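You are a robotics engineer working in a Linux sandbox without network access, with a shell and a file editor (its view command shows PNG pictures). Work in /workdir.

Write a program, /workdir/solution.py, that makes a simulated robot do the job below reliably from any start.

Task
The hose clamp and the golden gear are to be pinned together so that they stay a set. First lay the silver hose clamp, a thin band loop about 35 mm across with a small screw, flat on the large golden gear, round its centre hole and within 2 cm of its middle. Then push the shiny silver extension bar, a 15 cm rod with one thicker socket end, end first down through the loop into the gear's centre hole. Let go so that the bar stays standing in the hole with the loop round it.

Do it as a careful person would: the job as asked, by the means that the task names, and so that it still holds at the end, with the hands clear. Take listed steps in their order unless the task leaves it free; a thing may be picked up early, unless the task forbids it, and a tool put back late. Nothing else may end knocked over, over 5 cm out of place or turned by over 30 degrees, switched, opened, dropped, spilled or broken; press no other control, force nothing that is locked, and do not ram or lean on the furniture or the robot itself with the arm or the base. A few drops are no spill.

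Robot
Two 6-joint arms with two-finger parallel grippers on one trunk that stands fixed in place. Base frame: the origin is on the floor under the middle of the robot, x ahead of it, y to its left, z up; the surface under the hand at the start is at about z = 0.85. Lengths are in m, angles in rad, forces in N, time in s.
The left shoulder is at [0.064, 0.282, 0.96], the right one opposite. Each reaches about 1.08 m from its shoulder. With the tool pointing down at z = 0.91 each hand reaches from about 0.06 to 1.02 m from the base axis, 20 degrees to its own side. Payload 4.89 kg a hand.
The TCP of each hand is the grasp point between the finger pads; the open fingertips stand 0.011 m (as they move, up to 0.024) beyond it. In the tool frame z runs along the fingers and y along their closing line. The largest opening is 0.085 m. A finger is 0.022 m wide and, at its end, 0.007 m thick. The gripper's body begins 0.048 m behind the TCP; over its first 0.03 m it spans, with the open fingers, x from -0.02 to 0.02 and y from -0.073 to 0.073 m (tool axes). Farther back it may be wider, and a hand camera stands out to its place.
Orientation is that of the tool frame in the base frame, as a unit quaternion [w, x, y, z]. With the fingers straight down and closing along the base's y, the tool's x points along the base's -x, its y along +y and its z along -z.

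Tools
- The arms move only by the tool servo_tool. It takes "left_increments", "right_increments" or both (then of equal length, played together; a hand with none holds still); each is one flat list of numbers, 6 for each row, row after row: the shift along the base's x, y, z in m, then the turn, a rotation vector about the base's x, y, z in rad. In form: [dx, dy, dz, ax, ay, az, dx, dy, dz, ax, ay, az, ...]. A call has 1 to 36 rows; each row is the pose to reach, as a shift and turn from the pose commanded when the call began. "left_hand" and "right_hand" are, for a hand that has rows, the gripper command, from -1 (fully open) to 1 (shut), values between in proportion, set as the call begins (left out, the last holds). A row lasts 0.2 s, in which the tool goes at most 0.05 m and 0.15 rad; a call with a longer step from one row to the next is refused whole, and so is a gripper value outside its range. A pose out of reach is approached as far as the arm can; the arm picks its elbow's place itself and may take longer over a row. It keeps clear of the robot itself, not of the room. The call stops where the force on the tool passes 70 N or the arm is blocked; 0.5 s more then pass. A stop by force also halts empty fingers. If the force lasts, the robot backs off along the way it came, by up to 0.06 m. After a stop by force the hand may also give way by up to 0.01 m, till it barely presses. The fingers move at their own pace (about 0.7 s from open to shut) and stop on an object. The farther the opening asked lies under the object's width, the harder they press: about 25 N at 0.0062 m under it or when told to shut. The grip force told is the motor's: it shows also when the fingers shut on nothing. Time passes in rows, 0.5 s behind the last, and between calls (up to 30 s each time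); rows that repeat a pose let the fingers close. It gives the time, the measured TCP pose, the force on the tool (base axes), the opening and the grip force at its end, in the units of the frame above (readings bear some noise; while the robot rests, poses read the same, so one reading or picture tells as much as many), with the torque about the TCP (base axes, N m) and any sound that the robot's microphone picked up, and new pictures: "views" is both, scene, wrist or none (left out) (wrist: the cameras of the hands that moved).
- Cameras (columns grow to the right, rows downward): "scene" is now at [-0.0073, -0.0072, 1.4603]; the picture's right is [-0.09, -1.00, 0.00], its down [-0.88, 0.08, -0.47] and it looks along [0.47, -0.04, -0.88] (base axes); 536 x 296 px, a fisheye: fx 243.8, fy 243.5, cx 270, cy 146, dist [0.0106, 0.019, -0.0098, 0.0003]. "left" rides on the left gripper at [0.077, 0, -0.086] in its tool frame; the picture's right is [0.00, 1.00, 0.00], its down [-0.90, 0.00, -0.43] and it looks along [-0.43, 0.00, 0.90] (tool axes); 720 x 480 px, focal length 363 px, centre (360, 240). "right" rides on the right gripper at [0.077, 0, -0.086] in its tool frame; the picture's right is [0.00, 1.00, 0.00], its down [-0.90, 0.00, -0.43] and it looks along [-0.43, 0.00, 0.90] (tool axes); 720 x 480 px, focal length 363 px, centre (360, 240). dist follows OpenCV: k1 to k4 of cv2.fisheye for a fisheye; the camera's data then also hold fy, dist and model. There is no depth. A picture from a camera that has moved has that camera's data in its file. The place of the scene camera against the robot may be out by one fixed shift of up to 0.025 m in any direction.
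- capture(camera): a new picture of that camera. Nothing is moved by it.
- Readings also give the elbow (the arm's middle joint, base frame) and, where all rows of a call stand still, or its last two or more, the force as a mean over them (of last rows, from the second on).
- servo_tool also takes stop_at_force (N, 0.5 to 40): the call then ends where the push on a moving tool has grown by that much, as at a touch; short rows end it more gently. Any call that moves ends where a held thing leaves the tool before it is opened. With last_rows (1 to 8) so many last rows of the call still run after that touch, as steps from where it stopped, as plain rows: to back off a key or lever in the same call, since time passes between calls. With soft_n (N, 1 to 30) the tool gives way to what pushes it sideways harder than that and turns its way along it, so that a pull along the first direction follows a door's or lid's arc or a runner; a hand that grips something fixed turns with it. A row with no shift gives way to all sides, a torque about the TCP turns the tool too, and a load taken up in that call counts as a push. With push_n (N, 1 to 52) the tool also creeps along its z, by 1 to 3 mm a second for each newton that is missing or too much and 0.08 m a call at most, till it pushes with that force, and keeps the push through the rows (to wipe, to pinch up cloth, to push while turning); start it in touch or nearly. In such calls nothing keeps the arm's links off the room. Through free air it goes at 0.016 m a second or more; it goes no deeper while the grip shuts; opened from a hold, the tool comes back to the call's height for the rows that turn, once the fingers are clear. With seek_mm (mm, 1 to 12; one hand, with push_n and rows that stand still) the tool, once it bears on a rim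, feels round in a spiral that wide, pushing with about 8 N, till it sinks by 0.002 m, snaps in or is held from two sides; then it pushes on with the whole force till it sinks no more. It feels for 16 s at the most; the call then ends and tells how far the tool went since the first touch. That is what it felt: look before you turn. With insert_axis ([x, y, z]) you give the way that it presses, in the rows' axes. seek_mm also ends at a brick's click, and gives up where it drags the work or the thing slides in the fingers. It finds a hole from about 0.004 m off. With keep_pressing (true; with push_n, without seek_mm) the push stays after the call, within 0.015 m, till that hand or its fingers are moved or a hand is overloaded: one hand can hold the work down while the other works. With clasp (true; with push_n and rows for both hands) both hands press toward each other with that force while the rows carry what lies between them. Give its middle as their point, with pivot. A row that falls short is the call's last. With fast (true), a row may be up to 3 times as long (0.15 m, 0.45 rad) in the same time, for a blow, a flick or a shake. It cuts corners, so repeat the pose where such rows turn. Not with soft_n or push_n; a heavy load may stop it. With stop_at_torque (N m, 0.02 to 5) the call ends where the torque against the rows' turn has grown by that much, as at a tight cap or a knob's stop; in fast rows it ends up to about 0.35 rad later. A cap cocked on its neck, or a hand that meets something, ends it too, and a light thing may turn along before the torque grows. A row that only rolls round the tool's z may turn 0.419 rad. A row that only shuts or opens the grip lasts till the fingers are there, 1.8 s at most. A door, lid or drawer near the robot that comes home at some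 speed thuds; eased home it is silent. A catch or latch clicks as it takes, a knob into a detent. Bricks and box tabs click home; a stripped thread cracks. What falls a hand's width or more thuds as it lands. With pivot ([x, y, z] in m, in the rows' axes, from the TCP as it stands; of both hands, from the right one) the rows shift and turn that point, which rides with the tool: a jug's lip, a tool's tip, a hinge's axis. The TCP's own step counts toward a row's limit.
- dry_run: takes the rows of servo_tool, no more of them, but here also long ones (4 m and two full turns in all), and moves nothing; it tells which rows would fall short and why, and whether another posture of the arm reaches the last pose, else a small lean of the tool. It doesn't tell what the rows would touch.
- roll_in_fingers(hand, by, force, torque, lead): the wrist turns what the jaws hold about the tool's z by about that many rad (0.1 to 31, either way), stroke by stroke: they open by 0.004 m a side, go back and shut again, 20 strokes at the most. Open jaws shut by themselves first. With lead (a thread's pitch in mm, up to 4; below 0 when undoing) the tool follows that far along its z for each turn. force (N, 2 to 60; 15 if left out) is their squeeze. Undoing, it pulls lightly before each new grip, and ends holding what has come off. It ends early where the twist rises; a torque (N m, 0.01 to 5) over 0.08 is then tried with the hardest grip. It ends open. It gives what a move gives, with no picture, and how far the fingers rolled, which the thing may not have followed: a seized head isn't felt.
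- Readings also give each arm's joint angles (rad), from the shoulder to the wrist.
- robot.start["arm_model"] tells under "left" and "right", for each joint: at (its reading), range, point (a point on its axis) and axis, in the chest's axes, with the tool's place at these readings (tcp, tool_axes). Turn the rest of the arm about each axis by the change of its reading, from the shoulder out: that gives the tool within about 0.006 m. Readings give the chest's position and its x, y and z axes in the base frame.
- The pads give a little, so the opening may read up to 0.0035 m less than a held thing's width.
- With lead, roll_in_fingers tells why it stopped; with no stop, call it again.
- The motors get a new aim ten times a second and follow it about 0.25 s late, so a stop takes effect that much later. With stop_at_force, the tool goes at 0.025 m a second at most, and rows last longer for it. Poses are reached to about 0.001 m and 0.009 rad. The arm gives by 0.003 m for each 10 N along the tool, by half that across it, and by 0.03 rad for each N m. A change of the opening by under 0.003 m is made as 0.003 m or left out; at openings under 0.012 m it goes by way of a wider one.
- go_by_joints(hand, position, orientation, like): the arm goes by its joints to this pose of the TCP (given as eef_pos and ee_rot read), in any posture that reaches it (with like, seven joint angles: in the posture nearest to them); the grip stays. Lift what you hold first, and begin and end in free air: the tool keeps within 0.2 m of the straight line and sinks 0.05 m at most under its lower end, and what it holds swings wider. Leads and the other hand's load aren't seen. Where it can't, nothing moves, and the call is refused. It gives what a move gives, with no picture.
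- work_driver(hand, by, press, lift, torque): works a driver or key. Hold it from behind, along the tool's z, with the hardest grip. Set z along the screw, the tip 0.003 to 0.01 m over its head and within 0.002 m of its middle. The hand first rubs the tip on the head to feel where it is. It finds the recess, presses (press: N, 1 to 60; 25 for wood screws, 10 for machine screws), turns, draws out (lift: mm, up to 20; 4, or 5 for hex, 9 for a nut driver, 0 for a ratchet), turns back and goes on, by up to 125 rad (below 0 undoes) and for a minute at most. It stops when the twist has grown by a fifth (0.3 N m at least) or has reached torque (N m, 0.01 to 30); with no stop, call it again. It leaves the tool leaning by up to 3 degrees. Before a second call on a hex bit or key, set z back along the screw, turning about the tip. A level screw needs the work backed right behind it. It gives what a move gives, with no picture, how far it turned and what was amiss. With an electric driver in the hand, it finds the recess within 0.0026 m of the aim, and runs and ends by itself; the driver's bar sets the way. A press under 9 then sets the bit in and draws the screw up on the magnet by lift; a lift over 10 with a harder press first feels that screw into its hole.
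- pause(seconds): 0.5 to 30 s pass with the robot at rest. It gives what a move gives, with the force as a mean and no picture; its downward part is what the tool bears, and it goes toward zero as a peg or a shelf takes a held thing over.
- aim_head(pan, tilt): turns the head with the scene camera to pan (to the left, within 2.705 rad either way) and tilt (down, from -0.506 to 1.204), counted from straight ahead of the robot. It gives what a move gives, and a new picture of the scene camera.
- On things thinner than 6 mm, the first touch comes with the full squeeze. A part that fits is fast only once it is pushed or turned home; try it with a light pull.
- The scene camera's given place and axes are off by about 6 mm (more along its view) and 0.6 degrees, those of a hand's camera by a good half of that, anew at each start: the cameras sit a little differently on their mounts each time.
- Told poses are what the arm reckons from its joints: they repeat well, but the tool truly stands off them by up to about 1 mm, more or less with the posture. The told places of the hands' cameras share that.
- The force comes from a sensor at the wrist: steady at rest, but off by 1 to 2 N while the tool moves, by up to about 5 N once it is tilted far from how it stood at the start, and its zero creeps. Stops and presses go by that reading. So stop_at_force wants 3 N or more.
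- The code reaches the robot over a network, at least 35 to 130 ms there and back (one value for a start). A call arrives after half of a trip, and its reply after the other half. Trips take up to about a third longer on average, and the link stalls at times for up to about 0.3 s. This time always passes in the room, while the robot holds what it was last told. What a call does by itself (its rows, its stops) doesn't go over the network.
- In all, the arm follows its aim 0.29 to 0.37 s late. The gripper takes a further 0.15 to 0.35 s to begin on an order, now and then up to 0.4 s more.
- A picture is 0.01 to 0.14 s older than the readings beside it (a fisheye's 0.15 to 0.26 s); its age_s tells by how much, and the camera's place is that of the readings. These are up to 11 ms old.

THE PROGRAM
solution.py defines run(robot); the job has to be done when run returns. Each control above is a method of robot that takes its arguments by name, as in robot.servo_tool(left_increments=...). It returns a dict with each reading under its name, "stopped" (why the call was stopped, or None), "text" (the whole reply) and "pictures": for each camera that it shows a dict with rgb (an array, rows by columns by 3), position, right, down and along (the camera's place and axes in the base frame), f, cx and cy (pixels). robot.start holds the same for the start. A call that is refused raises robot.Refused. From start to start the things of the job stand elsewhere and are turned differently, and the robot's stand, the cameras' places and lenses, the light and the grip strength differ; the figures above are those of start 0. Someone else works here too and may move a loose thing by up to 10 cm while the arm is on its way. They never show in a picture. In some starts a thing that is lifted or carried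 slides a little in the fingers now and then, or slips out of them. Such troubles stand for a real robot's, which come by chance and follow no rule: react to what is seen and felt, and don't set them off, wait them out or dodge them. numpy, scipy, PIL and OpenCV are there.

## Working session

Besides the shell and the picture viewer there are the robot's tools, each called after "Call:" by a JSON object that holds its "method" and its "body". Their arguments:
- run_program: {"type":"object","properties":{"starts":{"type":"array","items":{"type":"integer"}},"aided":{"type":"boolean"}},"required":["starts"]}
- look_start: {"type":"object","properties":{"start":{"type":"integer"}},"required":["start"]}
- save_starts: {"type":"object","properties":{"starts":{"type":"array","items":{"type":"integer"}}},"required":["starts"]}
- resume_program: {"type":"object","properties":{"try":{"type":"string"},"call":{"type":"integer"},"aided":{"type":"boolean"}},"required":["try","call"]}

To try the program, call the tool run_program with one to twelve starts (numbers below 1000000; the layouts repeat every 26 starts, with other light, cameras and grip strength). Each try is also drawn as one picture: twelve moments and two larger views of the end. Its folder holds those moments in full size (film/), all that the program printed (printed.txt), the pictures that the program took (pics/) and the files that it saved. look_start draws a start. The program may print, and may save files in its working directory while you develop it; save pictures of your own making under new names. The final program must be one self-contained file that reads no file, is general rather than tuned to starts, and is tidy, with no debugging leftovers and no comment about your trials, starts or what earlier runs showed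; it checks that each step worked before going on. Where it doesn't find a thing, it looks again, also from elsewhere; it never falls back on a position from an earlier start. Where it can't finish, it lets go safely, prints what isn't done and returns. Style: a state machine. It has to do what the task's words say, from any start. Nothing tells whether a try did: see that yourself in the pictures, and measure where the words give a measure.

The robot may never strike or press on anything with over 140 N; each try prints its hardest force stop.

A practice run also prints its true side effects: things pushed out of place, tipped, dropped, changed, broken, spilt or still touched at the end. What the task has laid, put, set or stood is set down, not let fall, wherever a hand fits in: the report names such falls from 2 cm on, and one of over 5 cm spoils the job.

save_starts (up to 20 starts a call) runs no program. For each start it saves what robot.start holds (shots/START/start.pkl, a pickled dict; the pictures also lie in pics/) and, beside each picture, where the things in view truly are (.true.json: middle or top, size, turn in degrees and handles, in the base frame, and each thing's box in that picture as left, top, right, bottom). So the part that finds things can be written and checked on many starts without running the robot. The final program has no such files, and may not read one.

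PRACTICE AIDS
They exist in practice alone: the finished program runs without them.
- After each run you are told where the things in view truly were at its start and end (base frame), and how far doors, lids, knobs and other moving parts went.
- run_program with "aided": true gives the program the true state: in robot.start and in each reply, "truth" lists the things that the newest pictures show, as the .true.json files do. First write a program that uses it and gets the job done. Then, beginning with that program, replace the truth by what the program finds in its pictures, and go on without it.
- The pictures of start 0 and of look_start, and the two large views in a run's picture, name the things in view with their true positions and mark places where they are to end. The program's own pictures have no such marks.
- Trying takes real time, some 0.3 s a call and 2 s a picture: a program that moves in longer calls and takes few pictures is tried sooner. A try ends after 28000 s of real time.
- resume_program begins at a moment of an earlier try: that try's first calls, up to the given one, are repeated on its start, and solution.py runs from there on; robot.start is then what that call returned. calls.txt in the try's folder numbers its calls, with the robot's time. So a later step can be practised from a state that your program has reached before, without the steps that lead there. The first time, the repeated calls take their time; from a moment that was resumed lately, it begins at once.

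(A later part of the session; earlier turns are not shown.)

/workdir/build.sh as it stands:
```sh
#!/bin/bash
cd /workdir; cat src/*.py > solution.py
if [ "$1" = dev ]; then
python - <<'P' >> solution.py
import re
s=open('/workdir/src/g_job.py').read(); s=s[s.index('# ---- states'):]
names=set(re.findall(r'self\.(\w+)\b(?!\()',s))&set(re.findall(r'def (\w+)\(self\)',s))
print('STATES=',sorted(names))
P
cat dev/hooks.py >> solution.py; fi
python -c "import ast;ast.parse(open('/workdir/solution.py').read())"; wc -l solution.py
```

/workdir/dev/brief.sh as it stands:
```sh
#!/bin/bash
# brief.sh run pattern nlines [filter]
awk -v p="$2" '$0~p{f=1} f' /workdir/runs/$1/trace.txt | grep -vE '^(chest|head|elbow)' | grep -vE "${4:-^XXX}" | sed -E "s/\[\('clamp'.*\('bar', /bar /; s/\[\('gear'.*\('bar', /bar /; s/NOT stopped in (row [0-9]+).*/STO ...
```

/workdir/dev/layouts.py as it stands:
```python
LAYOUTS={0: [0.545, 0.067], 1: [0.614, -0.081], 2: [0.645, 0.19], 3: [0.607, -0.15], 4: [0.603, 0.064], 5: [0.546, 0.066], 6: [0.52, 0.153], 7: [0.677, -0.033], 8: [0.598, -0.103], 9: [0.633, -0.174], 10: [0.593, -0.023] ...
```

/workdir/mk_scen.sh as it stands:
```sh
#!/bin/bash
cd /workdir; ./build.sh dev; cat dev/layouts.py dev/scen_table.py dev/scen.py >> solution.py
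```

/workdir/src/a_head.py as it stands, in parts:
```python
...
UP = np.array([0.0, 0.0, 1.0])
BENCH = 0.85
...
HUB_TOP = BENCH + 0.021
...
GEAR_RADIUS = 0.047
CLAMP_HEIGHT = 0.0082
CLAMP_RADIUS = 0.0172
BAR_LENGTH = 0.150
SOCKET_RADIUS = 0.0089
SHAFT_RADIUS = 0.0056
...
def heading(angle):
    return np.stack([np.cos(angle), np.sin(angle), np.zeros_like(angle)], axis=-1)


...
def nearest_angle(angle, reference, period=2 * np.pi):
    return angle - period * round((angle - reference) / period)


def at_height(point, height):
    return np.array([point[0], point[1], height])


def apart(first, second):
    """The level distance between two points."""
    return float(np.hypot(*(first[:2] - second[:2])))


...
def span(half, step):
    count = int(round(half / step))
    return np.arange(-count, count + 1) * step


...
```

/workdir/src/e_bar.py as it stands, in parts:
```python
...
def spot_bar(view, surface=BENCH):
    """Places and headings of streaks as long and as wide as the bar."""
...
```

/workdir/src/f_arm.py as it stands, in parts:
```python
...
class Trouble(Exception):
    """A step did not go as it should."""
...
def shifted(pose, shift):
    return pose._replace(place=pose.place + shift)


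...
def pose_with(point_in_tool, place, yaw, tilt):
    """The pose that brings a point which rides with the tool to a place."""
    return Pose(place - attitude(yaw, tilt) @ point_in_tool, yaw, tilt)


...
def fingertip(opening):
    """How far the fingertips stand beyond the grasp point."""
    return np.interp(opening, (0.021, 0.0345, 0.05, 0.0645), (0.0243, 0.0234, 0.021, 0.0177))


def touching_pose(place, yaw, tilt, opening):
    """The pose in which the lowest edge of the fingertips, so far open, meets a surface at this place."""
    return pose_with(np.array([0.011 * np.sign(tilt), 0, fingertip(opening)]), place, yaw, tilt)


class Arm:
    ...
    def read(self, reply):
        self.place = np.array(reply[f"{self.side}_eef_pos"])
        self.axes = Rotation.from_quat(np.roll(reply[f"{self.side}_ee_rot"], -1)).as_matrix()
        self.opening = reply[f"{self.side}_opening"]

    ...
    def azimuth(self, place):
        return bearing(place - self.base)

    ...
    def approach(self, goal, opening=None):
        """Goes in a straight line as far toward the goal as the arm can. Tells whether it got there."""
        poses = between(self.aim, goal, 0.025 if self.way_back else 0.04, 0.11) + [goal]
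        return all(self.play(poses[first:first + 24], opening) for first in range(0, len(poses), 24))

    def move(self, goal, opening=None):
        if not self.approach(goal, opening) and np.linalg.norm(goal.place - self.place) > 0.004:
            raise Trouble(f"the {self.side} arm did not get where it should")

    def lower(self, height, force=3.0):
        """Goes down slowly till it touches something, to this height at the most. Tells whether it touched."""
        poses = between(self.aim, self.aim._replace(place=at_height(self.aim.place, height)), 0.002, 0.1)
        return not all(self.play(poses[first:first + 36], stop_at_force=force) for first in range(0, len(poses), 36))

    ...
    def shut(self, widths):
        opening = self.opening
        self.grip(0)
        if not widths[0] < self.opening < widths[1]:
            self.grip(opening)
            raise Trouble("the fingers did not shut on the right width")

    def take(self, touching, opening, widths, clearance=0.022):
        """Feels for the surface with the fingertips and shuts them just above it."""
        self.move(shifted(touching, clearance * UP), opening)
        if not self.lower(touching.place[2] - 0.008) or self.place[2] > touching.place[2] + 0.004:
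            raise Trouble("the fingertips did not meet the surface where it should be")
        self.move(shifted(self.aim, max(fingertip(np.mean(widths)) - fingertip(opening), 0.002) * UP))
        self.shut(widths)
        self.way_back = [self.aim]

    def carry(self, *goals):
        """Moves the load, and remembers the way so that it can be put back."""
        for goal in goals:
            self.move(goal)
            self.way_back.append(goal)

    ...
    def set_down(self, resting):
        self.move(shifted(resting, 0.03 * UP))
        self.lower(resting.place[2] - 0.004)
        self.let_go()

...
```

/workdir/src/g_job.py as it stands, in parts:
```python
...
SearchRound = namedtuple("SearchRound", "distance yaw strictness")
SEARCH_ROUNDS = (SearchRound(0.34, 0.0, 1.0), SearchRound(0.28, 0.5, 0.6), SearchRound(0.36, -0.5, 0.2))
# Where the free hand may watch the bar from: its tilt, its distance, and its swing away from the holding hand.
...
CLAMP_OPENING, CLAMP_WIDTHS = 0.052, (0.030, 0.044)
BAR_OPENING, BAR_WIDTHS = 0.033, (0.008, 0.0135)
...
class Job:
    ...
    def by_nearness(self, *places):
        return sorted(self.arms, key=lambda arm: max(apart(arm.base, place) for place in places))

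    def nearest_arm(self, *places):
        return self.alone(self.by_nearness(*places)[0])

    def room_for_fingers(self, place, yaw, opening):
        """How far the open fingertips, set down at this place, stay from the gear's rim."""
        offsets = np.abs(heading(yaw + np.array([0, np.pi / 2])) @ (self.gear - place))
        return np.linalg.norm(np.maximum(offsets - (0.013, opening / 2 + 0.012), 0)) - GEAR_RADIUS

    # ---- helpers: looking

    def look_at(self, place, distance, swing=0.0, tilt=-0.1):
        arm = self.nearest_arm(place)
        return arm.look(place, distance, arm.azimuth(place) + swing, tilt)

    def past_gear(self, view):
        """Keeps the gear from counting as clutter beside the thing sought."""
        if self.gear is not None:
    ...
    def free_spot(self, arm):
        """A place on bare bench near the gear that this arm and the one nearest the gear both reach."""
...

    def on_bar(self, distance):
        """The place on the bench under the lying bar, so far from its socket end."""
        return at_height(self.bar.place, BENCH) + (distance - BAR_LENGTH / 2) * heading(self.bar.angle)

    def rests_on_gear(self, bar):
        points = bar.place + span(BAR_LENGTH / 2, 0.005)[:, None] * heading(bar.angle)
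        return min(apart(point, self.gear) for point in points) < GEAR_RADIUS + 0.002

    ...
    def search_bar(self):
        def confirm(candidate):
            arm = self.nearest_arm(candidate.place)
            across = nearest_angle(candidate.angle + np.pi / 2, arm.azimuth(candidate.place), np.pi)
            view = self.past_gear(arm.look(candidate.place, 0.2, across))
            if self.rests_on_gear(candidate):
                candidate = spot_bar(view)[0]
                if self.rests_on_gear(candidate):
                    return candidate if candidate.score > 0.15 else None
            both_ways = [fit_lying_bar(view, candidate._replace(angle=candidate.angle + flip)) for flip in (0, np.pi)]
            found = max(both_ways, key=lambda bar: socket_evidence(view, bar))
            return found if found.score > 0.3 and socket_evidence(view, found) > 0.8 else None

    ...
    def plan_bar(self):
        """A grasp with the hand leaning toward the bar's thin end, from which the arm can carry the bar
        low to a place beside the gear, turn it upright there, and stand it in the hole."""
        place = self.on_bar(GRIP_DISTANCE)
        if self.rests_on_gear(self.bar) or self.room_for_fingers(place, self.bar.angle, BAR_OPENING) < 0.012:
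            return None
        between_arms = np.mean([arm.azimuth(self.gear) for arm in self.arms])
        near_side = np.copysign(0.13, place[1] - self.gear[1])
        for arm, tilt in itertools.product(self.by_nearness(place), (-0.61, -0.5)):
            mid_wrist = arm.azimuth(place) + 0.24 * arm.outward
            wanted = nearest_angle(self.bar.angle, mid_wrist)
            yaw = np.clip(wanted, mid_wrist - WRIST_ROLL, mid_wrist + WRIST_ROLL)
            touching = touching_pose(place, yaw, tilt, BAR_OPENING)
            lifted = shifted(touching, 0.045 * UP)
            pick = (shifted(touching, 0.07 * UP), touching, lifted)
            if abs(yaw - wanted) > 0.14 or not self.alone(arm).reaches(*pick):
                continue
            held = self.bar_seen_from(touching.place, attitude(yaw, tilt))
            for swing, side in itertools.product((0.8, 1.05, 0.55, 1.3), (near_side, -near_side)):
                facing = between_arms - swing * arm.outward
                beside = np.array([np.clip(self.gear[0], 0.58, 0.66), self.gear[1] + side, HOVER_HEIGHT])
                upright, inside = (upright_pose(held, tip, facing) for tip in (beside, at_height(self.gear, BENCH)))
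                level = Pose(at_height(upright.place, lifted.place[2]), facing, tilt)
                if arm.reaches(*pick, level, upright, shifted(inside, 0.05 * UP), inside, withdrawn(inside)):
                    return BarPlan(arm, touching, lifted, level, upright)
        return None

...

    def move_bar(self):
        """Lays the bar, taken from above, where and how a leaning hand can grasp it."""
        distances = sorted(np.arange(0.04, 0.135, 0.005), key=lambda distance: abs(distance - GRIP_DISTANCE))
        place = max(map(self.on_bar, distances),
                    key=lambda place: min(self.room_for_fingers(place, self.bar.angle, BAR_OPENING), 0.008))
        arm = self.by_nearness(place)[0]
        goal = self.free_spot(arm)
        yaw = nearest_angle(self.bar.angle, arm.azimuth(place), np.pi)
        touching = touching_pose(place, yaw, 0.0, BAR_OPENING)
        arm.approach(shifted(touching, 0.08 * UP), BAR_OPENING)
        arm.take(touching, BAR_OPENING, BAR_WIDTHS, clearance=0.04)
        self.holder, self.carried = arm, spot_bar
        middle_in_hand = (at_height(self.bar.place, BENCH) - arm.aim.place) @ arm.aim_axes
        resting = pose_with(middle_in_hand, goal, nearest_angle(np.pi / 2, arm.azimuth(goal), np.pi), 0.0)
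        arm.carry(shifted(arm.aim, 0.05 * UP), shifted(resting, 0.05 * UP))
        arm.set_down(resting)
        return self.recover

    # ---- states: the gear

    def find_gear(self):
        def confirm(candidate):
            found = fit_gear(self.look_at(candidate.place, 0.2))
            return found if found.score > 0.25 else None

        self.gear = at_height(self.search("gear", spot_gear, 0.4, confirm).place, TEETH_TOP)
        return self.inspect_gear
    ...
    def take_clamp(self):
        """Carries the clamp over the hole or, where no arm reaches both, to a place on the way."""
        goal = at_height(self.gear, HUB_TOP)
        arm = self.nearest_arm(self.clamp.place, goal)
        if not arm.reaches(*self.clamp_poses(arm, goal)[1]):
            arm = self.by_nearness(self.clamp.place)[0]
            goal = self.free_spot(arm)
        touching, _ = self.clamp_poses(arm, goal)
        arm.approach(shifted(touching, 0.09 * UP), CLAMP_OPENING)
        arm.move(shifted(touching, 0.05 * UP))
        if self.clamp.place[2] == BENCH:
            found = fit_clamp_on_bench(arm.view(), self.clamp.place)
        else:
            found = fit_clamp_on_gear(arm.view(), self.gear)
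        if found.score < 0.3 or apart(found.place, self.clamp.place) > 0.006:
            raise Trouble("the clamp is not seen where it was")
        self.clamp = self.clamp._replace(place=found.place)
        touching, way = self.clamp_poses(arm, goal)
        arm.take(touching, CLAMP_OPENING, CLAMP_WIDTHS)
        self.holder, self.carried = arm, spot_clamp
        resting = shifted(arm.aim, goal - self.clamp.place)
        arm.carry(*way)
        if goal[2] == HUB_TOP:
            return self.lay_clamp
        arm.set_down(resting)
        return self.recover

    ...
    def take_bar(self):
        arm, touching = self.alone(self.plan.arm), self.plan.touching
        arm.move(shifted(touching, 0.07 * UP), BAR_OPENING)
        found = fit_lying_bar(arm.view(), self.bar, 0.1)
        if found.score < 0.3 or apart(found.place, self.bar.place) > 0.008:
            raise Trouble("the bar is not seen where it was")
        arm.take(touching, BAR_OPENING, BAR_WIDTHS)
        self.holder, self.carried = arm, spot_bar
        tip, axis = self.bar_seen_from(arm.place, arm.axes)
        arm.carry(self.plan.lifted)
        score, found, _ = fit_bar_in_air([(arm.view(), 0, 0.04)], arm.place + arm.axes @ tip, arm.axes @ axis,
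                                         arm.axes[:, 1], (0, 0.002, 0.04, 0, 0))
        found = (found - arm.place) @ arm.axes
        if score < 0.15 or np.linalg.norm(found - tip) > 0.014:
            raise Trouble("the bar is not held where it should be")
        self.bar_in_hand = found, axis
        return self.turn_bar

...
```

```bash
cd /workdir; python - <<'P'
p='src/f_arm.py'; s=open(p).read()
old=s[s.index("    def take(self, touching"):s.index("    def carry(self")]
new='''    def pinch(self, widths):
        """Shuts the fingers just above the surface that their tips have met."""
        rise = max(fingertip(np.mean(widths)) - fingertip(self.opening), 0.002)
        self.move(shifted(self.aim, rise * UP))
        self.shut(widths)
        self.way_back = [self.aim]

    def take(self, touching, widths):
        """Feels for the surface with the fingertips, and takes what lies between them."""
        self.move(shifted(touching, 0.022 * UP))
        if not self.lower(touching.place[2] - 0.008) or self.place[2] > touching.place[2] + 0.004:
            raise Trouble("the fingertips did not meet the surface where it should be")
        self.pinch(widths)

'''
s=s.replace(old,new); open(p,'w').write(s)
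p='src/g_job.py'; s=open(p).read()
s=s.replace("arm.take(touching, CLAMP_OPENING, CLAMP_WIDTHS)","arm.take(touching, CLAMP_WIDTHS)").replace("arm.take(touching, BAR_OPENING, BAR_WIDTHS)\n","arm.take(touching, BAR_WIDTHS)\n")
s=s.replace("arm.move(shifted(touching, 0.05 * UP))\n        if self.clamp.place","arm.move(shifted(touching, 0.05 * UP), CLAMP_OPENING)\n        if self.clamp.place")
old=s[s.index("    def room_for_fingers"):s.index("    # ---- helpers: looking")]
new='''    def room_for_fingers(self, place, yaw, opening):
        """How far the open fingertips, set down at this place, stay from the gear or, on the gear, from the clamp."""
        offsets = np.abs(heading(yaw + np.array([0, np.pi / 2])) @ (self.gear - place))
        gap = np.linalg.norm(np.maximum(offsets - (0.013, opening / 2 + 0.012), 0))
        return gap - (GEAR_RADIUS if place[2] == BENCH else SCREW_REACH)

'''
s=s.replace(old,new)
s=s.replace('''    def on_bar(self, distance):
        """The place on the bench under the lying bar, so far from its socket end."""
        return at_height(self.bar.place, BENCH) + (distance''','''    def on_bar(self, distance, surface=BENCH):
        """The place on the surface under the lying bar, so far from its socket end."""
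        return at_height(self.bar.place, surface) + (distance''')
s=s.replace("candidate = spot_bar(view)[0]\n","raised = spot_bar(view, HUB_TOP)[0]\n").replace('''                if self.rests_on_gear(candidate):
                    return candidate if candidate.score > 0.15 else None
''','''                if self.rests_on_gear(raised):
                    return raised if raised.score > 0.15 else None
''')
s=s.replace("return found if found.score > 0.3 and socket","return found if found.score > 0.37 and socket")
s=s.replace("SearchRound(0.36, -0.5, 0.2)","SearchRound(0.36, -0.5, 0.4)")
old=s[s.index("    def move_bar(self)"):s.index("    # ---- states: the gear")]
new='''    def move_bar(self):
        """Lays the bar, taken from above, where and how a leaning hand can grasp it."""
        surface = HUB_TOP if apart(self.bar.place, self.gear) < GEAR_RADIUS else BENCH
        place = max((self.on_bar(BAR_LENGTH / 2 + offset, surface) for offset in sorted(span(0.06, 0.005), key=abs)),
                    key=lambda place: min(self.room_for_fingers(place, self.bar.angle, BAR_OPENING), 0.008))
        arm = self.by_nearness(place)[0]
        goal = self.free_spot(arm)
        yaw = nearest_angle(self.bar.angle, arm.azimuth(place), np.pi)
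        touching = touching_pose(place, yaw, 0.0, BAR_OPENING)
        arm.approach(shifted(touching, 0.08 * UP), BAR_OPENING)
        arm.move(shifted(touching, 0.04 * UP), BAR_OPENING)
        arm.lower(touching.place[2] - 0.005)
        arm.pinch((BAR_WIDTHS[0], 2.4 * SOCKET_RADIUS))
        self.holder, self.carried = arm, spot_bar
        middle_in_hand = (at_height(self.bar.place, arm.aim.place[2] - fingertip(0)) - arm.aim.place) @ arm.aim_axes
        resting = pose_with(middle_in_hand, goal, nearest_angle(np.pi / 2, arm.azimuth(goal), np.pi), 0.0)
        lifted = shifted(arm.aim, 0.05 * UP)
        arm.carry(lifted, resting._replace(place=at_height(resting.place, lifted.place[2])))
        arm.set_down(resting)
        return self.recover

'''
s=s.replace(old,new)
open(p,'w').write(s)
p='src/a_head.py'; s=open(p).read()
s=s.replace("CLAMP_RADIUS = 0.0172\n","CLAMP_RADIUS = 0.0172\nSCREW_REACH = 0.028\n")
open(p,'w').write(s)
P
grep -n "take(" src/*.py dev/scen.py; ./build.sh
```

```text
src/f_arm.py:139:    def take(self, touching, widths):
src/g_job.py:341:        arm.take(touching, CLAMP_WIDTHS)
src/g_job.py:372:        arm.take(touching, BAR_WIDTHS)
1170 solution.py
```

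```bash
cd /workdir; python - <<'P'
p='src/g_job.py'; s=open(p).read()
s=s.replace("arm.move(shifted(touching, 0.05 * UP), CLAMP_OPENING)","arm.move(shifted(touching, 0.05 * UP))").replace("arm.move(shifted(touching, 0.04 * UP), BAR_OPENING)","arm.move(shifted(touching, 0.04 * UP))")
s=s.replace('''        middle_in_hand = (at_height(self.bar.place, arm.aim.place[2] - fingertip(0)) - arm.aim.place) @ arm.aim_axes
''','''        middle_in_hand = (at_height(self.bar.place, arm.place[2] - fingertip(arm.opening)) - arm.place) @ arm.axes
''')
open(p,'w').write(s)
P
cat > dev/scen_table.py <<'P'
SCEN = {0: dict(name='prop', yaw=0.5, along=0.0, side=0.03), 10: dict(name='prop', yaw=0.8, along=0.0, side=0.0),
        11: dict(name='prop', yaw=0.3, along=0.03, side=0.005), 23: dict(name='prop', yaw=0.2, along=-0.06, side=0.0)}
P
./mk_scen.sh
```

```text
1239 solution.py
```

Call:
{"method": "run_program", "body": {"starts": [0,10,11,23], "aided": true}}

```text
start 0: the program ran to its end; ended at 308 s after 173 calls; force stops 0; side effects: none; picture: runs/014_start0/film.png
truly, at the start (base frame, m): 35 mm hose clamp middle [0.568, -0.075, 0.854], turned -85.0 degrees; golden primary gear middle [0.545, 0.067, 0.86], turned 151.0 degrees; extension bar middle [0.656, 0.009, 0.859], turned -89.0 degrees; M10 x 105 head bolt middle [0.904, -0.076, 0.86], turned -129.0 degrees; black wire connector middle [0.903, -0.057, 0.858], turned -141.0 degrees; M10 x 105 head bolt middle [0.922, -0.209, 0.86], turned -77.0 degrees; M10 x 105 head bolt middle [0.929, -0.163, 0.86], turned -77.0 degrees; M6 x 22 flange bolt middle [0.94, -0.123, 0.857], turned -153.0 degrees; M6 x 51 flange bolt middle [0.944, -0.159, 0.857], turned -63.0 degrees; M5 x 15 flange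 bolt middle [0.946, -0.238, 0.857], turned -178.0 degrees
truly, at the end (base frame, m): 35 mm hose clamp middle [0.546, 0.063, 0.875], turned -83.0 degrees; golden primary gear middle [0.545, 0.067, 0.86], turned 151.0 degrees; extension bar middle [0.546, 0.068, 0.925], turned 19.0 degrees
truly, parts that move: oil pump gear turns from 0 (shut) to 360 (open) degrees: -0 at the start, -0 to -0 on the way, -0 at the end
turn_bar: staged
take_bar: the fingers did not shut on the right width
Done: the bar stands in the gear's hole with the clamp round it.

start 10: the program ran to its end; ended at 249 s after 139 calls; force stops 0; side effects: none; picture: runs/014_start10/film.png
truly, at the start (base frame, m): 35 mm hose clamp middle [0.673, 0.392, 0.854], turned 98.0 degrees; golden primary gear middle [0.593, -0.023, 0.86], turned 42.0 degrees; extension bar middle [0.536, -0.24, 0.859], turned 56.0 degrees
truly, at the end (base frame, m): 35 mm hose clamp middle [0.592, -0.019, 0.875], turned 98.0 degrees; golden primary gear middle [0.593, -0.023, 0.86], turned 42.0 degrees; extension bar middle [0.592, -0.024, 0.925], turned -144.0 degrees; steel oil cup middle [0.75, -0.66, 0.873], turned -90.0 degrees
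truly, parts that move: oil pump gear turns from 0 (shut) to 360 (open) degrees: -0 at the start, -0 to -0 on the way, -0 at the end
turn_bar: staged
Done: the bar stands in the gear's hole with the clamp round it.

start 11: the program ran to its end; ended at 218 s after 123 calls; force stops 0; side effects: none; picture: runs/014_start11/film.png
truly, at the start (base frame, m): 35 mm hose clamp middle [0.727, 0.4, 0.854], turned 9.0 degrees; golden primary gear middle [0.583, 0.192, 0.86], turned 54.0 degrees; extension bar middle [0.644, -0.202, 0.859], turned 118.0 degrees; M10 x 105 head bolt middle [0.922, -0.109, 0.86], turned -77.0 degrees; M10 x 105 head bolt middle [0.904, 0.024, 0.86], turned -129.0 degrees; thin black lead middle [0.958, 0.214, 0.857]; M10 x 105 head bolt middle [0.929, -0.063, 0.86], turned -77.0 degrees
truly, at the end (base frame, m): 35 mm hose clamp middle [0.585, 0.193, 0.875], turned 9.0 degrees; golden primary gear middle [0.583, 0.192, 0.86], turned 54.0 degrees; extension bar middle [0.582, 0.19, 0.925], turned -119.0 degrees; steel oil cup middle [0.75, -0.61, 0.873], turned -90.0 degrees
truly, parts that move: oil pump gear turns from 0 (shut) to 360 (open) degrees: -0 at the start, -0 to -0 on the way, -0 at the end
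turn_bar: the right arm did not get where it should
Done: the bar stands in the gear's hole with the clamp round it.

start 23: the program ran to its end; ended at 238 s after 130 calls; force stops 0; side effects: extension bar on the floor; picture: runs/014_start23/film.png
truly, at the start (base frame, m): 35 mm hose clamp middle [0.634, 0.418, 0.854], turned -3.0 degrees; golden primary gear middle [0.545, 0.106, 0.86], turned -96.0 degrees; extension bar middle [0.626, -0.132, 0.859], turned 54.0 degrees
truly, at the end (base frame, m): 35 mm hose clamp middle [0.548, 0.105, 0.875], turned -2.0 degrees; golden primary gear middle [0.545, 0.106, 0.86], turned -96.0 degrees; extension bar middle [0.234, -0.051, 0.007], turned -93.0 degrees; steel oil cup middle [0.75, -0.61, 0.873], turned -90.0 degrees
truly, parts that move: oil pump gear turns from 0 (shut) to 360 (open) degrees: -0 at the start, -0 to -0 on the way, -0 at the end
turn_bar: staged
Not done: the bar is not in the gear (the bar was not found).
```

```bash
cd /workdir; dev/brief.sh 014_start23 'STAGE' 16; dev/brief.sh 014_start0 'STAGE' 75 'reaches|spot_|refit' | cut -c1-125
```

```text
STAGE {'name': 'prop', 'yaw': 0.2, 'along': -0.06, 'side': 0.0}
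 r 10 [0.517 0.0452 0.9276] 1.12 -0.61 err [-0.3 -0.3 0.1] open 0.0112 F [0.4, -2.6, 0.3] 
 r 2 [0.517 0.0452 0.9176] 1.12 -0.61 err [-0.3 -0.3 0.2] open 0.0112 F [0.2, -2.4, 0.8] 
 r 23 [0.517 0.0452 0.8736] 1.12 -0.61 err [-0.1 0.2 14.7] open 0.0112 F [-0.7, -2.6, 2.5] 3.0 STOP row 18
 r 5 [0.517 0.0452 0.8883] 1.12 -0.61 err [-0.2 0.1 0. ] open 0.0405 F [0.1, -2.5, 2.2] ['heard: thud, thud']
>>> turn_bar: staged
== recover t=136 cpu=12
 r 3 [0.5343 0.0814 0.9457] 1.12 -0.61 err [-0.2 -0.5 -0.3] open 0.0405 F [0.3, -2.4, 0.8] 
 r 17 [ 0.42 -0.5 1.12] 0.00 0.00 err [ 0.3 -0.3 -0.5] open 0.0853 F [0.3, 0.2, -0.2] 
== survey t=142 cpu=12
 l 14 [0.5813 0.0464 1.0904] 0.00 -0.20 err [-0.2 0.5 -0.4] open 0.0853 F [-0.2, 0.6, -0.8] 
 pic 24 left bar [0.234, -0.051, 0.007], -93.0, 90)]
 spot_bar [(0.09 [ 0.9109 -0.1054 0.8556] 12) (0.08 [ 0.8767 -0.3496 0.8556] 111) (0.06 [ 0.9145 -0.1596 0.8556] 9)]
 l 3 [0.6013 0.0013 1.0904] 0.00 -0.20 err [-0.3 0.3 -0.8] open 0.0853 F [0.0, 0.1, 0.0] 
 pic 25 left bar [0.234, -0.051, 0.007], -93.0, 90)]
 spot_bar [(0.08 [ 0.9183 -0.1622 0.8556] 3) (0.07 [0.5925 0.0856 0.8556] 63) (0.05 [ 0.8942 -0.384 0.8556] 117)]
STAGE {'name': 'prop', 'yaw': 0.5, 'along': 0.0, 'side': 0.03}
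 l 14 [0.5462 0.0983 0.9276] -0.22 -0.61 err [-0.1 -0.2 0.2] open 0.0112 F [0.0, -0.7, -2.6] 
 l 2 [0.5462 0.0983 0.9176] -0.22 -0.61 err [-0.4 -0. -0.1] open 0.0112 F [-0.6, -0.2, -0.8] 
 l 23 [0.5462 0.0983 0.8736] -0.22 -0.61 err [-0.5 -0.3 23.6] open 0.0112 F [0.5, 0.1, 1.2] 3.0 STOP row 13
 l 5 [0.5462 0.0983 0.8972] -0.22 -0.61 err [-0.4 -0.3 0. ] open 0.0405 F [0.2, -0.2, 0.6] 
>>> turn_bar: staged
== recover t=138 cpu=12
 l 3 [0.5853 0.0896 0.9546] -0.22 -0.61 err [-0.3 -0.4 0.5] open 0.0405 F [-0.8, -0.8, -0.7] 
 l 13 [0.42 0.5 1.12] 0.00 0.00 err [ 0.2 -0.6 0.5] open 0.0848 F [-0.9, -0.4, 0.9] 
== survey t=143 cpu=12
 l 12 [0.5882 0.0975 1.0906] 0.00 -0.20 err [-0.5 -0.6 -0.5] open 0.0848 F [-1.0, 0.7, 0.0] 
 pic 24 left bar [0.551, 0.097, 0.878], -13.0, 4)]
 l 18 [0.5381 0.0598 0.9608] -1.78 -0.10 err [ 0.2 -0.3 0.4] open 0.0848 F [-0.6, 0.5, 0.6] 
 pic 25 left bar [0.551, 0.097, 0.878], -13.0, 4)]
== move_bar t=151 cpu=13
 l 18 [0.661 0.1212 1.1106] 0.00 -0.20 err [ 0.1 -0.2 0.2] open 0.0848 F [-0.7, 0.1, -0.6] 
 pic 26 left bar [0.551, 0.097, 0.878], -13.0, 4)]
 l 7 [0.5024 0.1077 0.9745] -0.21 0.00 err [-0.5 -0. -0.4] open 0.0333 F [-0.6, 1.2, 1.1] 
 l 2 [0.5024 0.1077 0.9345] -0.21 0.00 err [-0.1 -0.1 0.2] open 0.0333 F [-1.0, 0.7, 1.0] 
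 l 23 [0.5024 0.1077 0.8895] -0.21 0.00 err [-0.1 -0.1 5. ] open 0.0333 F [-0.9, -0.1, 1.2] 3.0 STOP row 23
 l 2 [0.5024 0.1077 0.8965] -0.21 0.00 err [-0.3 -0. -0.1] open 0.0333 F [-0.4, 0.5, 0.7] 
 l 5 [0.5024 0.1077 0.8965] -0.21 0.00 err [-0.2 -0.1 0. ] open 0.0175 F [-0.2, 0.3, 0.7] 
 l 4 [0.5024 0.1077 0.9465] -0.21 0.00 err [-0.2 0.1 0.1] open 0.0175 F [-0.4, 1.0, -0.7] 
 l 14 [0.62 0.2452 0.9465] -1.57 0.00 err [-0.6 -0.7 -0.4] open 0.0175 F [0.0, -0.4, -0.6] 
 l 3 [0.62 0.2452 0.9043] -1.57 0.00 err [-0.3 -0.1 -0.4] open 0.0175 F [-0.4, 0.4, -0.3] 
 l 18 [0.62 0.2452 0.8703] -1.57 0.00 err [0.2 0. 8.5] open 0.0175 F [-0.5, 1.3, 1.5] 3.0 STOP row 16
 l 5 [0.62 0.2452 0.8788] -1.57 0.00 err [0.2 0. 0. ] open 0.04 F [-0.5, 1.5, 0.9] 
== recover t=181 cpu=14
 l 3 [0.62 0.2452 0.9488] -1.57 0.00 err [-0.2 0.1 -0.3] open 0.04 F [-0.2, 0.0, 0.8] 
 l 16 [0.42 0.5 1.12] 0.00 0.00 err [-0.6 -0.2 0.2] open 0.0848 F [-0.2, -0.8, 0.3] 
== survey t=186 cpu=14
 l 10 [0.662 0.2444 1.0906] 0.00 -0.20 err [ 0.1 -0.2 -0.3] open 0.0848 F [-1.1, 0.4, 0.6] 
 pic 27 left bar [0.62, 0.195, 0.859], -91.0, 0)]
 l 5 [0.6635 0.1913 0.9608] -0.05 -0.10 err [-0.1 0.1 -0.2] open 0.0848 F [-0.8, 0.4, 0.5] 
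 pic 28 left bar [0.62, 0.195, 0.859], -91.0, 0)]
 fit_lying_bar (0.45 [0.6192 0.2095 0.8556] 91)
 fit_lying_bar (0.71 [0.6199 0.1952 0.8556] 269)
 socket_evidence -2.257
 socket_evidence 3.256
 socket_evidence 3.256
== inspect_gear t=192 cpu=15
 l 7 [0.5776 0.0429 1.0144] -0.63 -0.10 err [ 0.2 0. -0.3] open 0.0848 F [-0.4, 1.5, 0.2] 
 l 3 [0.5776 0.0429 0.9544] -0.63 -0.10 err [0.2 0.1 0.2] open 0.0848 F [-0.2, 0.8, 0.6] 
 pic 29 left bar [0.62, 0.195, 0.859], -91.0, 0)]
 fit_gear (0.53 [0.5449 0.0676 0.8679] 16)
 fit_clamp_on_gear (0.70 [0.5466 0.0564 0.871 ] -70)
== take_clamp t=195 cpu=16
 l 7 [0.5466 0.0564 0.9815] -1.22 0.00 err [-0.3 0. 0.1] open 0.052 F [0.0, 0.4, 0.3] 
 l 2 [0.5466 0.0564 0.9415] -1.22 0.00 err [ 0. 0. -0.2] open 0.052 F [-1.2, -0.1, 1.5] 
 pic 30 left bar [0.62, 0.195, 0.859], -91.0, 0)]
 fit_clamp_on_gear (0.91 [0.5468 0.0565 0.871 ] 85)
 l 2 [0.5468 0.0565 0.9135] -1.22 0.00 err [-0.2 -0.1 0.2] open 0.052 F [-0.8, 0.9, 0.7] 
 l 16 [0.5468 0.0565 0.8835] -1.22 0.00 err [-0.4 -0.4 8.3] open 0.052 F [-1.1, 0.6, 1.3] 3.0 STOP row 14
 l 2 [0.5468 0.0565 0.8943] -1.22 0.00 err [-0.1 -0.3 -0.4] open 0.052 F [-0.6, 1.1, 0.5] 
 l 5 [0.5468 0.0565 0.8943] -1.22 0.00 err [ 0.4 -0.2 0. ] open 0.0355 F [-0.8, 0.6, 0.2] 
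 l 2 [0.5468 0.0565 0.907 ] -1.22 0.00 err [ 0.4 -0.1 -0.2] open 0.0355 F [-0.5, 0.7, -0.2] 
 l 2 [0.5449 0.0676 0.907 ] -1.22 0.00 err [-0. -0.4 -0.2] open 0.0355 F [-0.7, -0.8, 0.4] 
== lay_clamp t=210 cpu=16
 l 10 [0.5449 0.0676 0.8872] -1.22 0.00 err [-0.1 -0.2 7. ] open 0.0355 F [-0.7, 0.7, 1.5] 3.0 STOP row 9
 pic 31 left bar [0.62, 0.195, 0.859], -91.0, 0)]
 l 5 [0.5449 0.0676 0.8942] -1.22 0.00 err [-0.1 -0.2 0. ] open 0.0515 F [-0.8, 0.4, 1.0] 
 l 3 [0.5449 0.0676 0.9642] -1.22 0.00 err [-0.5 -0. -0.2] open 0.0515 F [-0.3, 0.7, 0.0] 
== inspect_gear t=216 cpu=16
 l 7 [0.5779 0.0423 0.9544] -0.63 -0.10 err [-0.4 0.4 -0.5] open 0.0853 F [-0.3, 0.5, 0.1] 
 pic 32 left bar [0.62, 0.195, 0.859], -91.0, 0)]
 fit_gear (0.55 [0.5447 0.0681 0.868 ] 16)
 fit_clamp_on_gear (0.88 [0.5451 0.0678 0.871 ] -70)
== find_bar t=218 cpu=17
 l 7 [0.6619 0.1943 1.0906] 0.00 -0.20 err [ 0.1 -0. -0.2] open 0.0853 F [-0.5, 0.1, -0.2] 
 pic 33 left bar [0.62, 0.195, 0.859], -91.0, 0)]
 l 5 [0.6626 0.1914 0.9608] -0.05 -0.10 err [0.1 0.3 0. ] open 0.0853 F [-0.5, 0.8, 0.4] 
 pic 34 left bar [0.62, 0.195, 0.859], -91.0, 0)]
 fit_lying_bar (0.44 [0.6193 0.1987 0.8556] 92)
 fit_lying_bar (0.69 [0.6199 0.1952 0.8556] 269)
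 socket_evidence -2.110
```

View /workdir/runs/014_start23/film.png

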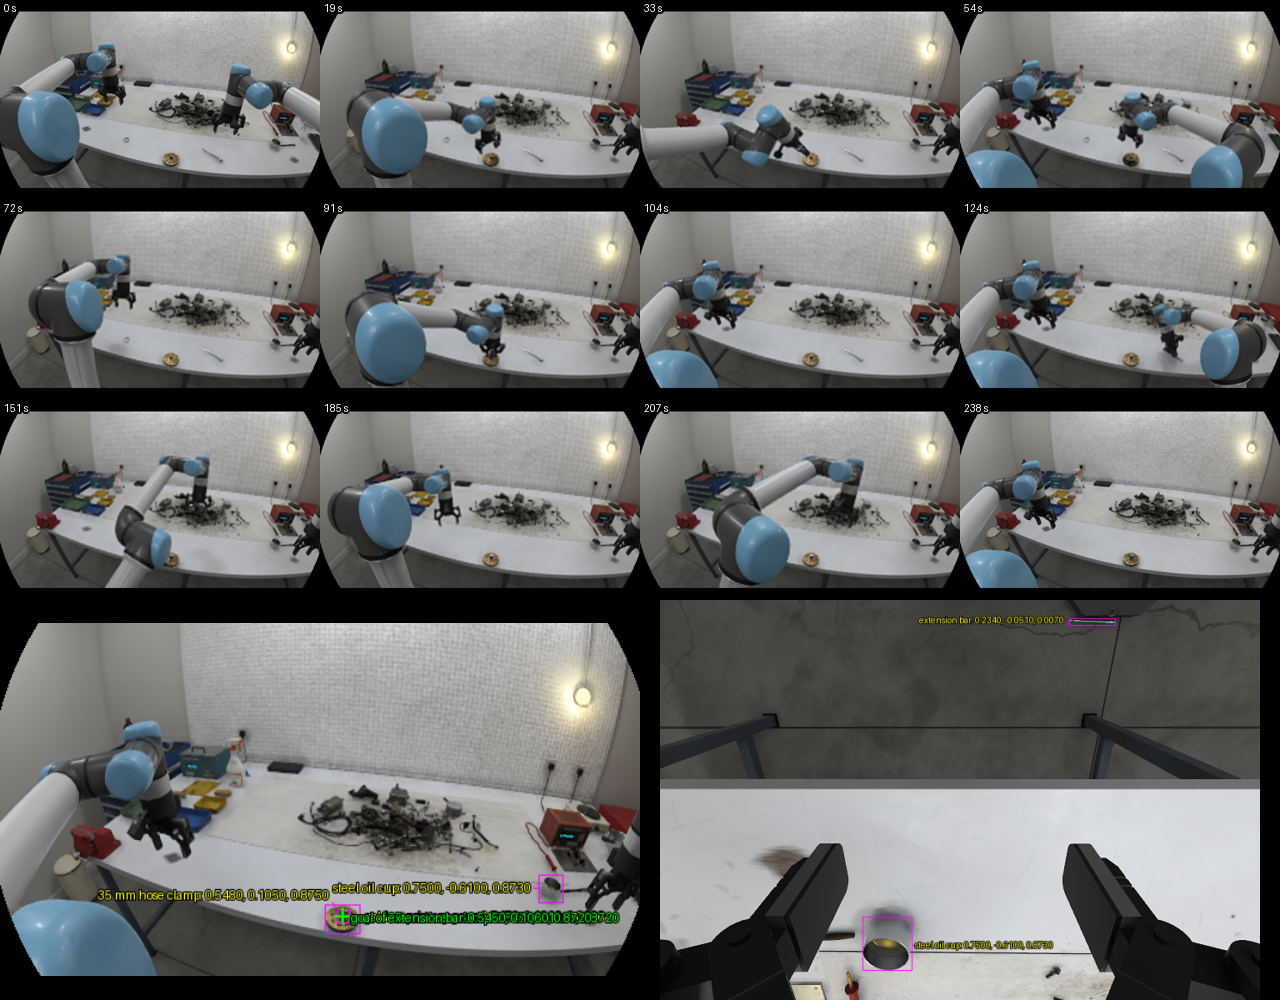

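```bash
cd /workdir; cat dev/slips.py; python dev/slips.py '0*' | cut -c1-170; grep -l "slipped" runs/*/trace.txt | wc -l; ls runs/*/trace.txt | wc -l
```

```text
import glob,re,sys
for d in [d for p in sys.argv[1].split() for d in sorted(glob.glob('/workdir/runs/'+p))]:
    L=open(d+'/trace.txt').read().split('\n'); last=None
    for i,l in enumerate(L):
        if l.startswith('   pic'): last=l
        if l.startswith('>>>') and 'slipped' in l:
            mv=[x for x in L[:i] if re.match(r'   [lr] \d',x)][-1]
            nx=next((x for x in L[i:] if x.startswith('   pic') and "'bar'" in x),'')
            f=lambda s:(re.findall(r"\('bar', (.*?)\)",s) or ['?'])[0]
            print(d[-11:],l[4:14],mv[3:42],re.findall(r'row \d+',mv),'|',f(last),'->',f(nx))
6
53Traceback (most recent call last):
  File "/workdir/dev/slips.py", line 3, in <module>
    L=open(d+'/trace.txt').read().split('\n'); last=None
      ~~~~^^^^^^^^^^^^^^^^
FileNotFoundError: [Errno 2] No such file or directory: '/workdir/runs/003_start0/trace.txt'
```

```bash
cd /workdir; python dev/slips.py '008* 009* 010* 011* 012* 013* 014*' | cut -c1-170; grep -l "slipped" runs/*/trace.txt; grep -c . /dev/null; grep -h "^>>>" runs/0{08,09,10,11,12,13,14}*/trace.txt | sort | uniq -c | sort -rn | head -30
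```

```text
runs/011_start1/trace.txt
runs/012_start12/trace.txt
runs/012_start22/trace.txt
runs/012_start3/trace.txt
runs/012_start8/trace.txt
runs/013_start19/trace.txt
0
     25 >>> Done: the bar stands in the gear's hole with the clamp round it.
     13 >>> align_bar: the gear is no longer where it was
     11 >>> take_bar: the bar is not held where it should be
     10 >>> move_bar: the fingertips did not meet the surface where it should be
      9 >>> take_bar: the load slipped out of the fingers
      8 >>> take_bar: the fingers did not shut on the right width
      7 >>> turn_bar: staged
      6 >>> move_bar: the fingers did not shut on the right width
      5 >>> take_bar: the bar is not seen where it was
      5 >>> bring_bar: the load slipped out of the fingers
      3 >>> turn_bar: the load slipped out of the fingers
      2 >>> turn_bar: the right arm did not get where it should
      2 >>> take_bar: the fingertips did not meet the surface where it should be
      2 >>> lay_clamp: staged
      2 >>> bring_bar: staged
      2 >>> Not done: the bar is not in the gear (the same step failed again and again).
      2 >>> Not done: the bar is not in the gear (the bar was not found).
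      1 >>> align_bar: the gear is not seen where it was
      1 >>> Not done: the bar is not in the gear (too many attempts failed).Traceback (most recent call last):
  File "/workdir/dev/slips.py", line 3, in <module>
    L=open(d+'/trace.txt').read().split('\n'); last=None
      ~~~~^^^^^^^^^^^^^^^^
FileNotFoundError: [Errno 2] No such file or directory: '/workdir/runs/009_start0/trace.txt'
grep: runs/009*/trace.txt: No such file or directory
```

```bash
cd /workdir; python dev/slips.py '011* 012* 013* 014*' | cut -c1-170; for d in 011_start1 012_start12 012_start22 012_start3 012_start8 013_start19; do echo $d; grep -E "^>>>|^== (take_bar|turn_bar|bring_bar|align_bar|insert)" runs/$d/trace.txt | cut -c1-60 | tr '\n' ';' | sed 's/cpu=[0-9]*//g; s/the load slipped out of the fingers/SLIP/g'; echo; done
```

```text
/011_start1 take_bar:  r 3 [ 0.5955 -0.4385  0.9174] 2.11 -0.6 ['row 3'] | [0.595, -0.43, 0.859], 119.0, 0 -> [0.586, -0.434, 0.859], 118.0, 11
/011_start1 bring_bar: r 20 [ 0.6097 -0.2931  0.96  ] 0.71 0.9 ['row 16'] | [0.628, -0.488, 0.899], 118.0, 19 -> [0.66, -0.276, 0.858], 51.0, 79
012_start12 take_bar:  r 3 [ 0.7006 -0.2067  0.9176] 0.64 -0.6 ['row 3'] | [0.704, -0.202, 0.857], 39.0, 101 -> [0.703, -0.2, 0.857], 39.0, 101
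012_start12 take_bar:  r 3 [ 0.6987 -0.2046  0.9174] 0.64 -0.6 ['row 3'] | [0.703, -0.2, 0.857], 39.0, 101 -> [0.699, -0.195, 0.857], 36.0, 101
012_start22 bring_bar: r 24 [ 0.6705 -0.1274  0.9494] 0.09 0.5 ['row 23'] | [0.69, -0.148, 0.898], -129.0, 0 -> [0.756, -0.145, 0.857], -8.0, 166
012_start22 take_bar:  r 3 [ 0.7526 -0.1441  0.9171] -0.12 -0. ['row 3'] | [0.756, -0.145, 0.857], -8.0, 166 -> [0.759, -0.137, 0.858], -7.0, 93
012_start22 take_bar:  r 3 [ 0.7579 -0.1344  0.9169] -0.09 -0. ['row 3'] | [0.759, -0.137, 0.858], -7.0, 93 -> [0.764, -0.127, 0.859], -5.0, 76
/012_start3 bring_bar: r 24 [ 0.7405 -0.087   0.9534] 0.98 0.7 ['row 15'] | [0.745, -0.078, 0.899], 180.0, 14 -> [0.726, -0.041, 0.859], 111.0, 0
/012_start3 take_bar:  r 3 [ 0.7277 -0.0468  0.9173] 1.94 -0.6 ['row 3'] | [0.726, -0.041, 0.859], 111.0, 0 -> [0.725, -0.041, 0.859], 111.0, 11
/012_start8 bring_bar: r 17 [ 0.6254 -0.3     0.96  ] 0.68 0.9 ['row 12'] | [0.649, -0.286, 0.899], 14.0, 0 -> [0.689, -0.254, 0.857], 34.0, 101
/012_start8 bring_bar: r 16 [ 0.6661 -0.2709  0.96  ] 0.68 0.9 ['row 14'] | [0.688, -0.253, 0.897], 34.0, 105 -> [0.759, -0.235, 0.859], 11.0, 0
/012_start8 take_bar:  r 3 [ 0.7531 -0.236   0.9171] 0.18 -0.6 ['row 3'] | [0.759, -0.235, 0.859], 11.0, 0 -> [0.76, -0.23, 0.859], 6.0, 11
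/012_start8 take_bar:  r 3 [ 0.7536 -0.2293  0.9168] 0.10 -0.6 ['row 3'] | [0.76, -0.229, 0.859], 6.0, 11 -> [0.76, -0.221, 0.857], 9.0, 101
013_start19 take_bar:  r 3 [ 0.6011 -0.3448  0.9206] 1.30 -0.6 ['row 3'] | [0.602, -0.339, 0.859], 74.0, 0 -> [0.604, -0.339, 0.859], 76.0, 0
013_start19 turn_bar:  r 17 [0.5704 0.0345 0.9206] 1.02 -0.61  ['row 6'] | [0.604, -0.339, 0.903], 76.0, 0 -> [0.62, -0.271, 0.856], 81.0, 177
013_start19 turn_bar:  r 14 [0.5704 0.0349 0.9206] 1.02 -0.61  ['row 8'] | [0.621, -0.271, 0.899], 81.0, 177 -> [0.608, -0.153, 0.856], 75.0, 177
013_start19 turn_bar:  r 9 [0.5704 0.0345 0.9206] 1.02 -0.61 e ['row 6'] | [0.608, -0.153, 0.899], 76.0, 175 -> [0.592, -0.088, 0.856], 69.0, 169
011_start1
== take_bar t=116 ;>>> take_bar: SLIP;== take_bar t=148 ;>>> take_bar: the fingertips did not meet the surface where ;== take_bar t=173 ;== bring_bar t=187 ;>>> bring_bar: SLIP;== take_bar t=208 ;== bring_bar t=222 ;== align_bar t=234 ;== insert_bar t=238 ;>>> Done: the bar stands in the gear's hole with the clamp r;
012_start12
== take_bar t=117 ;>>> take_bar: the fingers did not shut on the right width;== take_bar t=149 ;>>> take_bar: SLIP;== take_bar t=179 ;>>> take_bar: SLIP;== take_bar t=208 ;>>> take_bar: the bar is not held where it should be;== take_bar t=248 ;>>> take_bar: the bar is not held where it should be;== take_bar t=288 ;>>> take_bar: the bar is not held where it should be;== take_bar t=328 ;>>> take_bar: the bar is not held where it should be;== take_bar t=368 ;
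012_start22
== take_bar t=106 ;>>> bring_bar: SLIP;== take_bar t=149 ;>>> take_bar: SLIP;== take_bar t=186 ;>>> take_bar: SLIP;== take_bar t=224 ;
012_start3
== take_bar t=117 ;>>> take_bar: the fingers did not shut on the right width;== take_bar t=154 ;>>> bring_bar: SLIP;== take_bar t=188 ;>>> take_bar: SLIP;== take_bar t=218 ;
012_start8
== take_bar t=119 ;>>> bring_bar: SLIP;== take_bar t=153 ;>>> bring_bar: SLIP;== take_bar t=189 ;>>> take_bar: SLIP;== take_bar t=221 ;>>> take_bar: the bar is not held where it should be;== take_bar t=264 ;>>> take_bar: SLIP;== take_bar t=297 ;>>> take_bar: the bar is not held where it should be;== take_bar t=339 ;>>> take_bar: the bar is not held where it should be;== take_bar t=382 ;>>> take_bar: the bar is not held where it should be;== take_bar t=424 ;>>> take_bar: the bar is not held where it should be;== take_bar t=467 ;>>> take_bar: the bar is not held where it should be;>>> Not done: the bar is not in the gear (the same step fail;
013_start19
== take_bar t=106 ;>>> take_bar: SLIP;== take_bar t=146 ;== turn_bar t=161 ;>>> turn_bar: SLIP;== take_bar t=191 ;== turn_bar t=205 ;== bring_bar t=213 ;== align_bar t=220 ;>>> align_bar: the gear is not seen where it was;== take_bar t=273 ;== turn_bar t=287 ;>>> turn_bar: SLIP;== take_bar t=318 ;== turn_bar t=332 ;>>> turn_bar: SLIP;== take_bar t=364 ;== turn_bar t=378 ;== bring_bar t=384 ;== align_bar t=391 ;== insert_bar t=396 ;>>> Done: the bar stands in the gear's hole with the clamp r;
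```

```bash
cd /workdir; sed -i 's/np.clip(self.gear\[0\], 0.58, 0.66), self.gear\[1\] + side/np.clip(self.gear[0] + 0.04, 0.62, 0.67), self.gear[1] + side/' src/g_job.py; grep -n "beside = " src/g_job.py; ./build.sh dev
```

```text
197:                beside = np.array([np.clip(self.gear[0] + 0.04, 0.62, 0.67), self.gear[1] + side, HOVER_HEIGHT])
1239 solution.py
```

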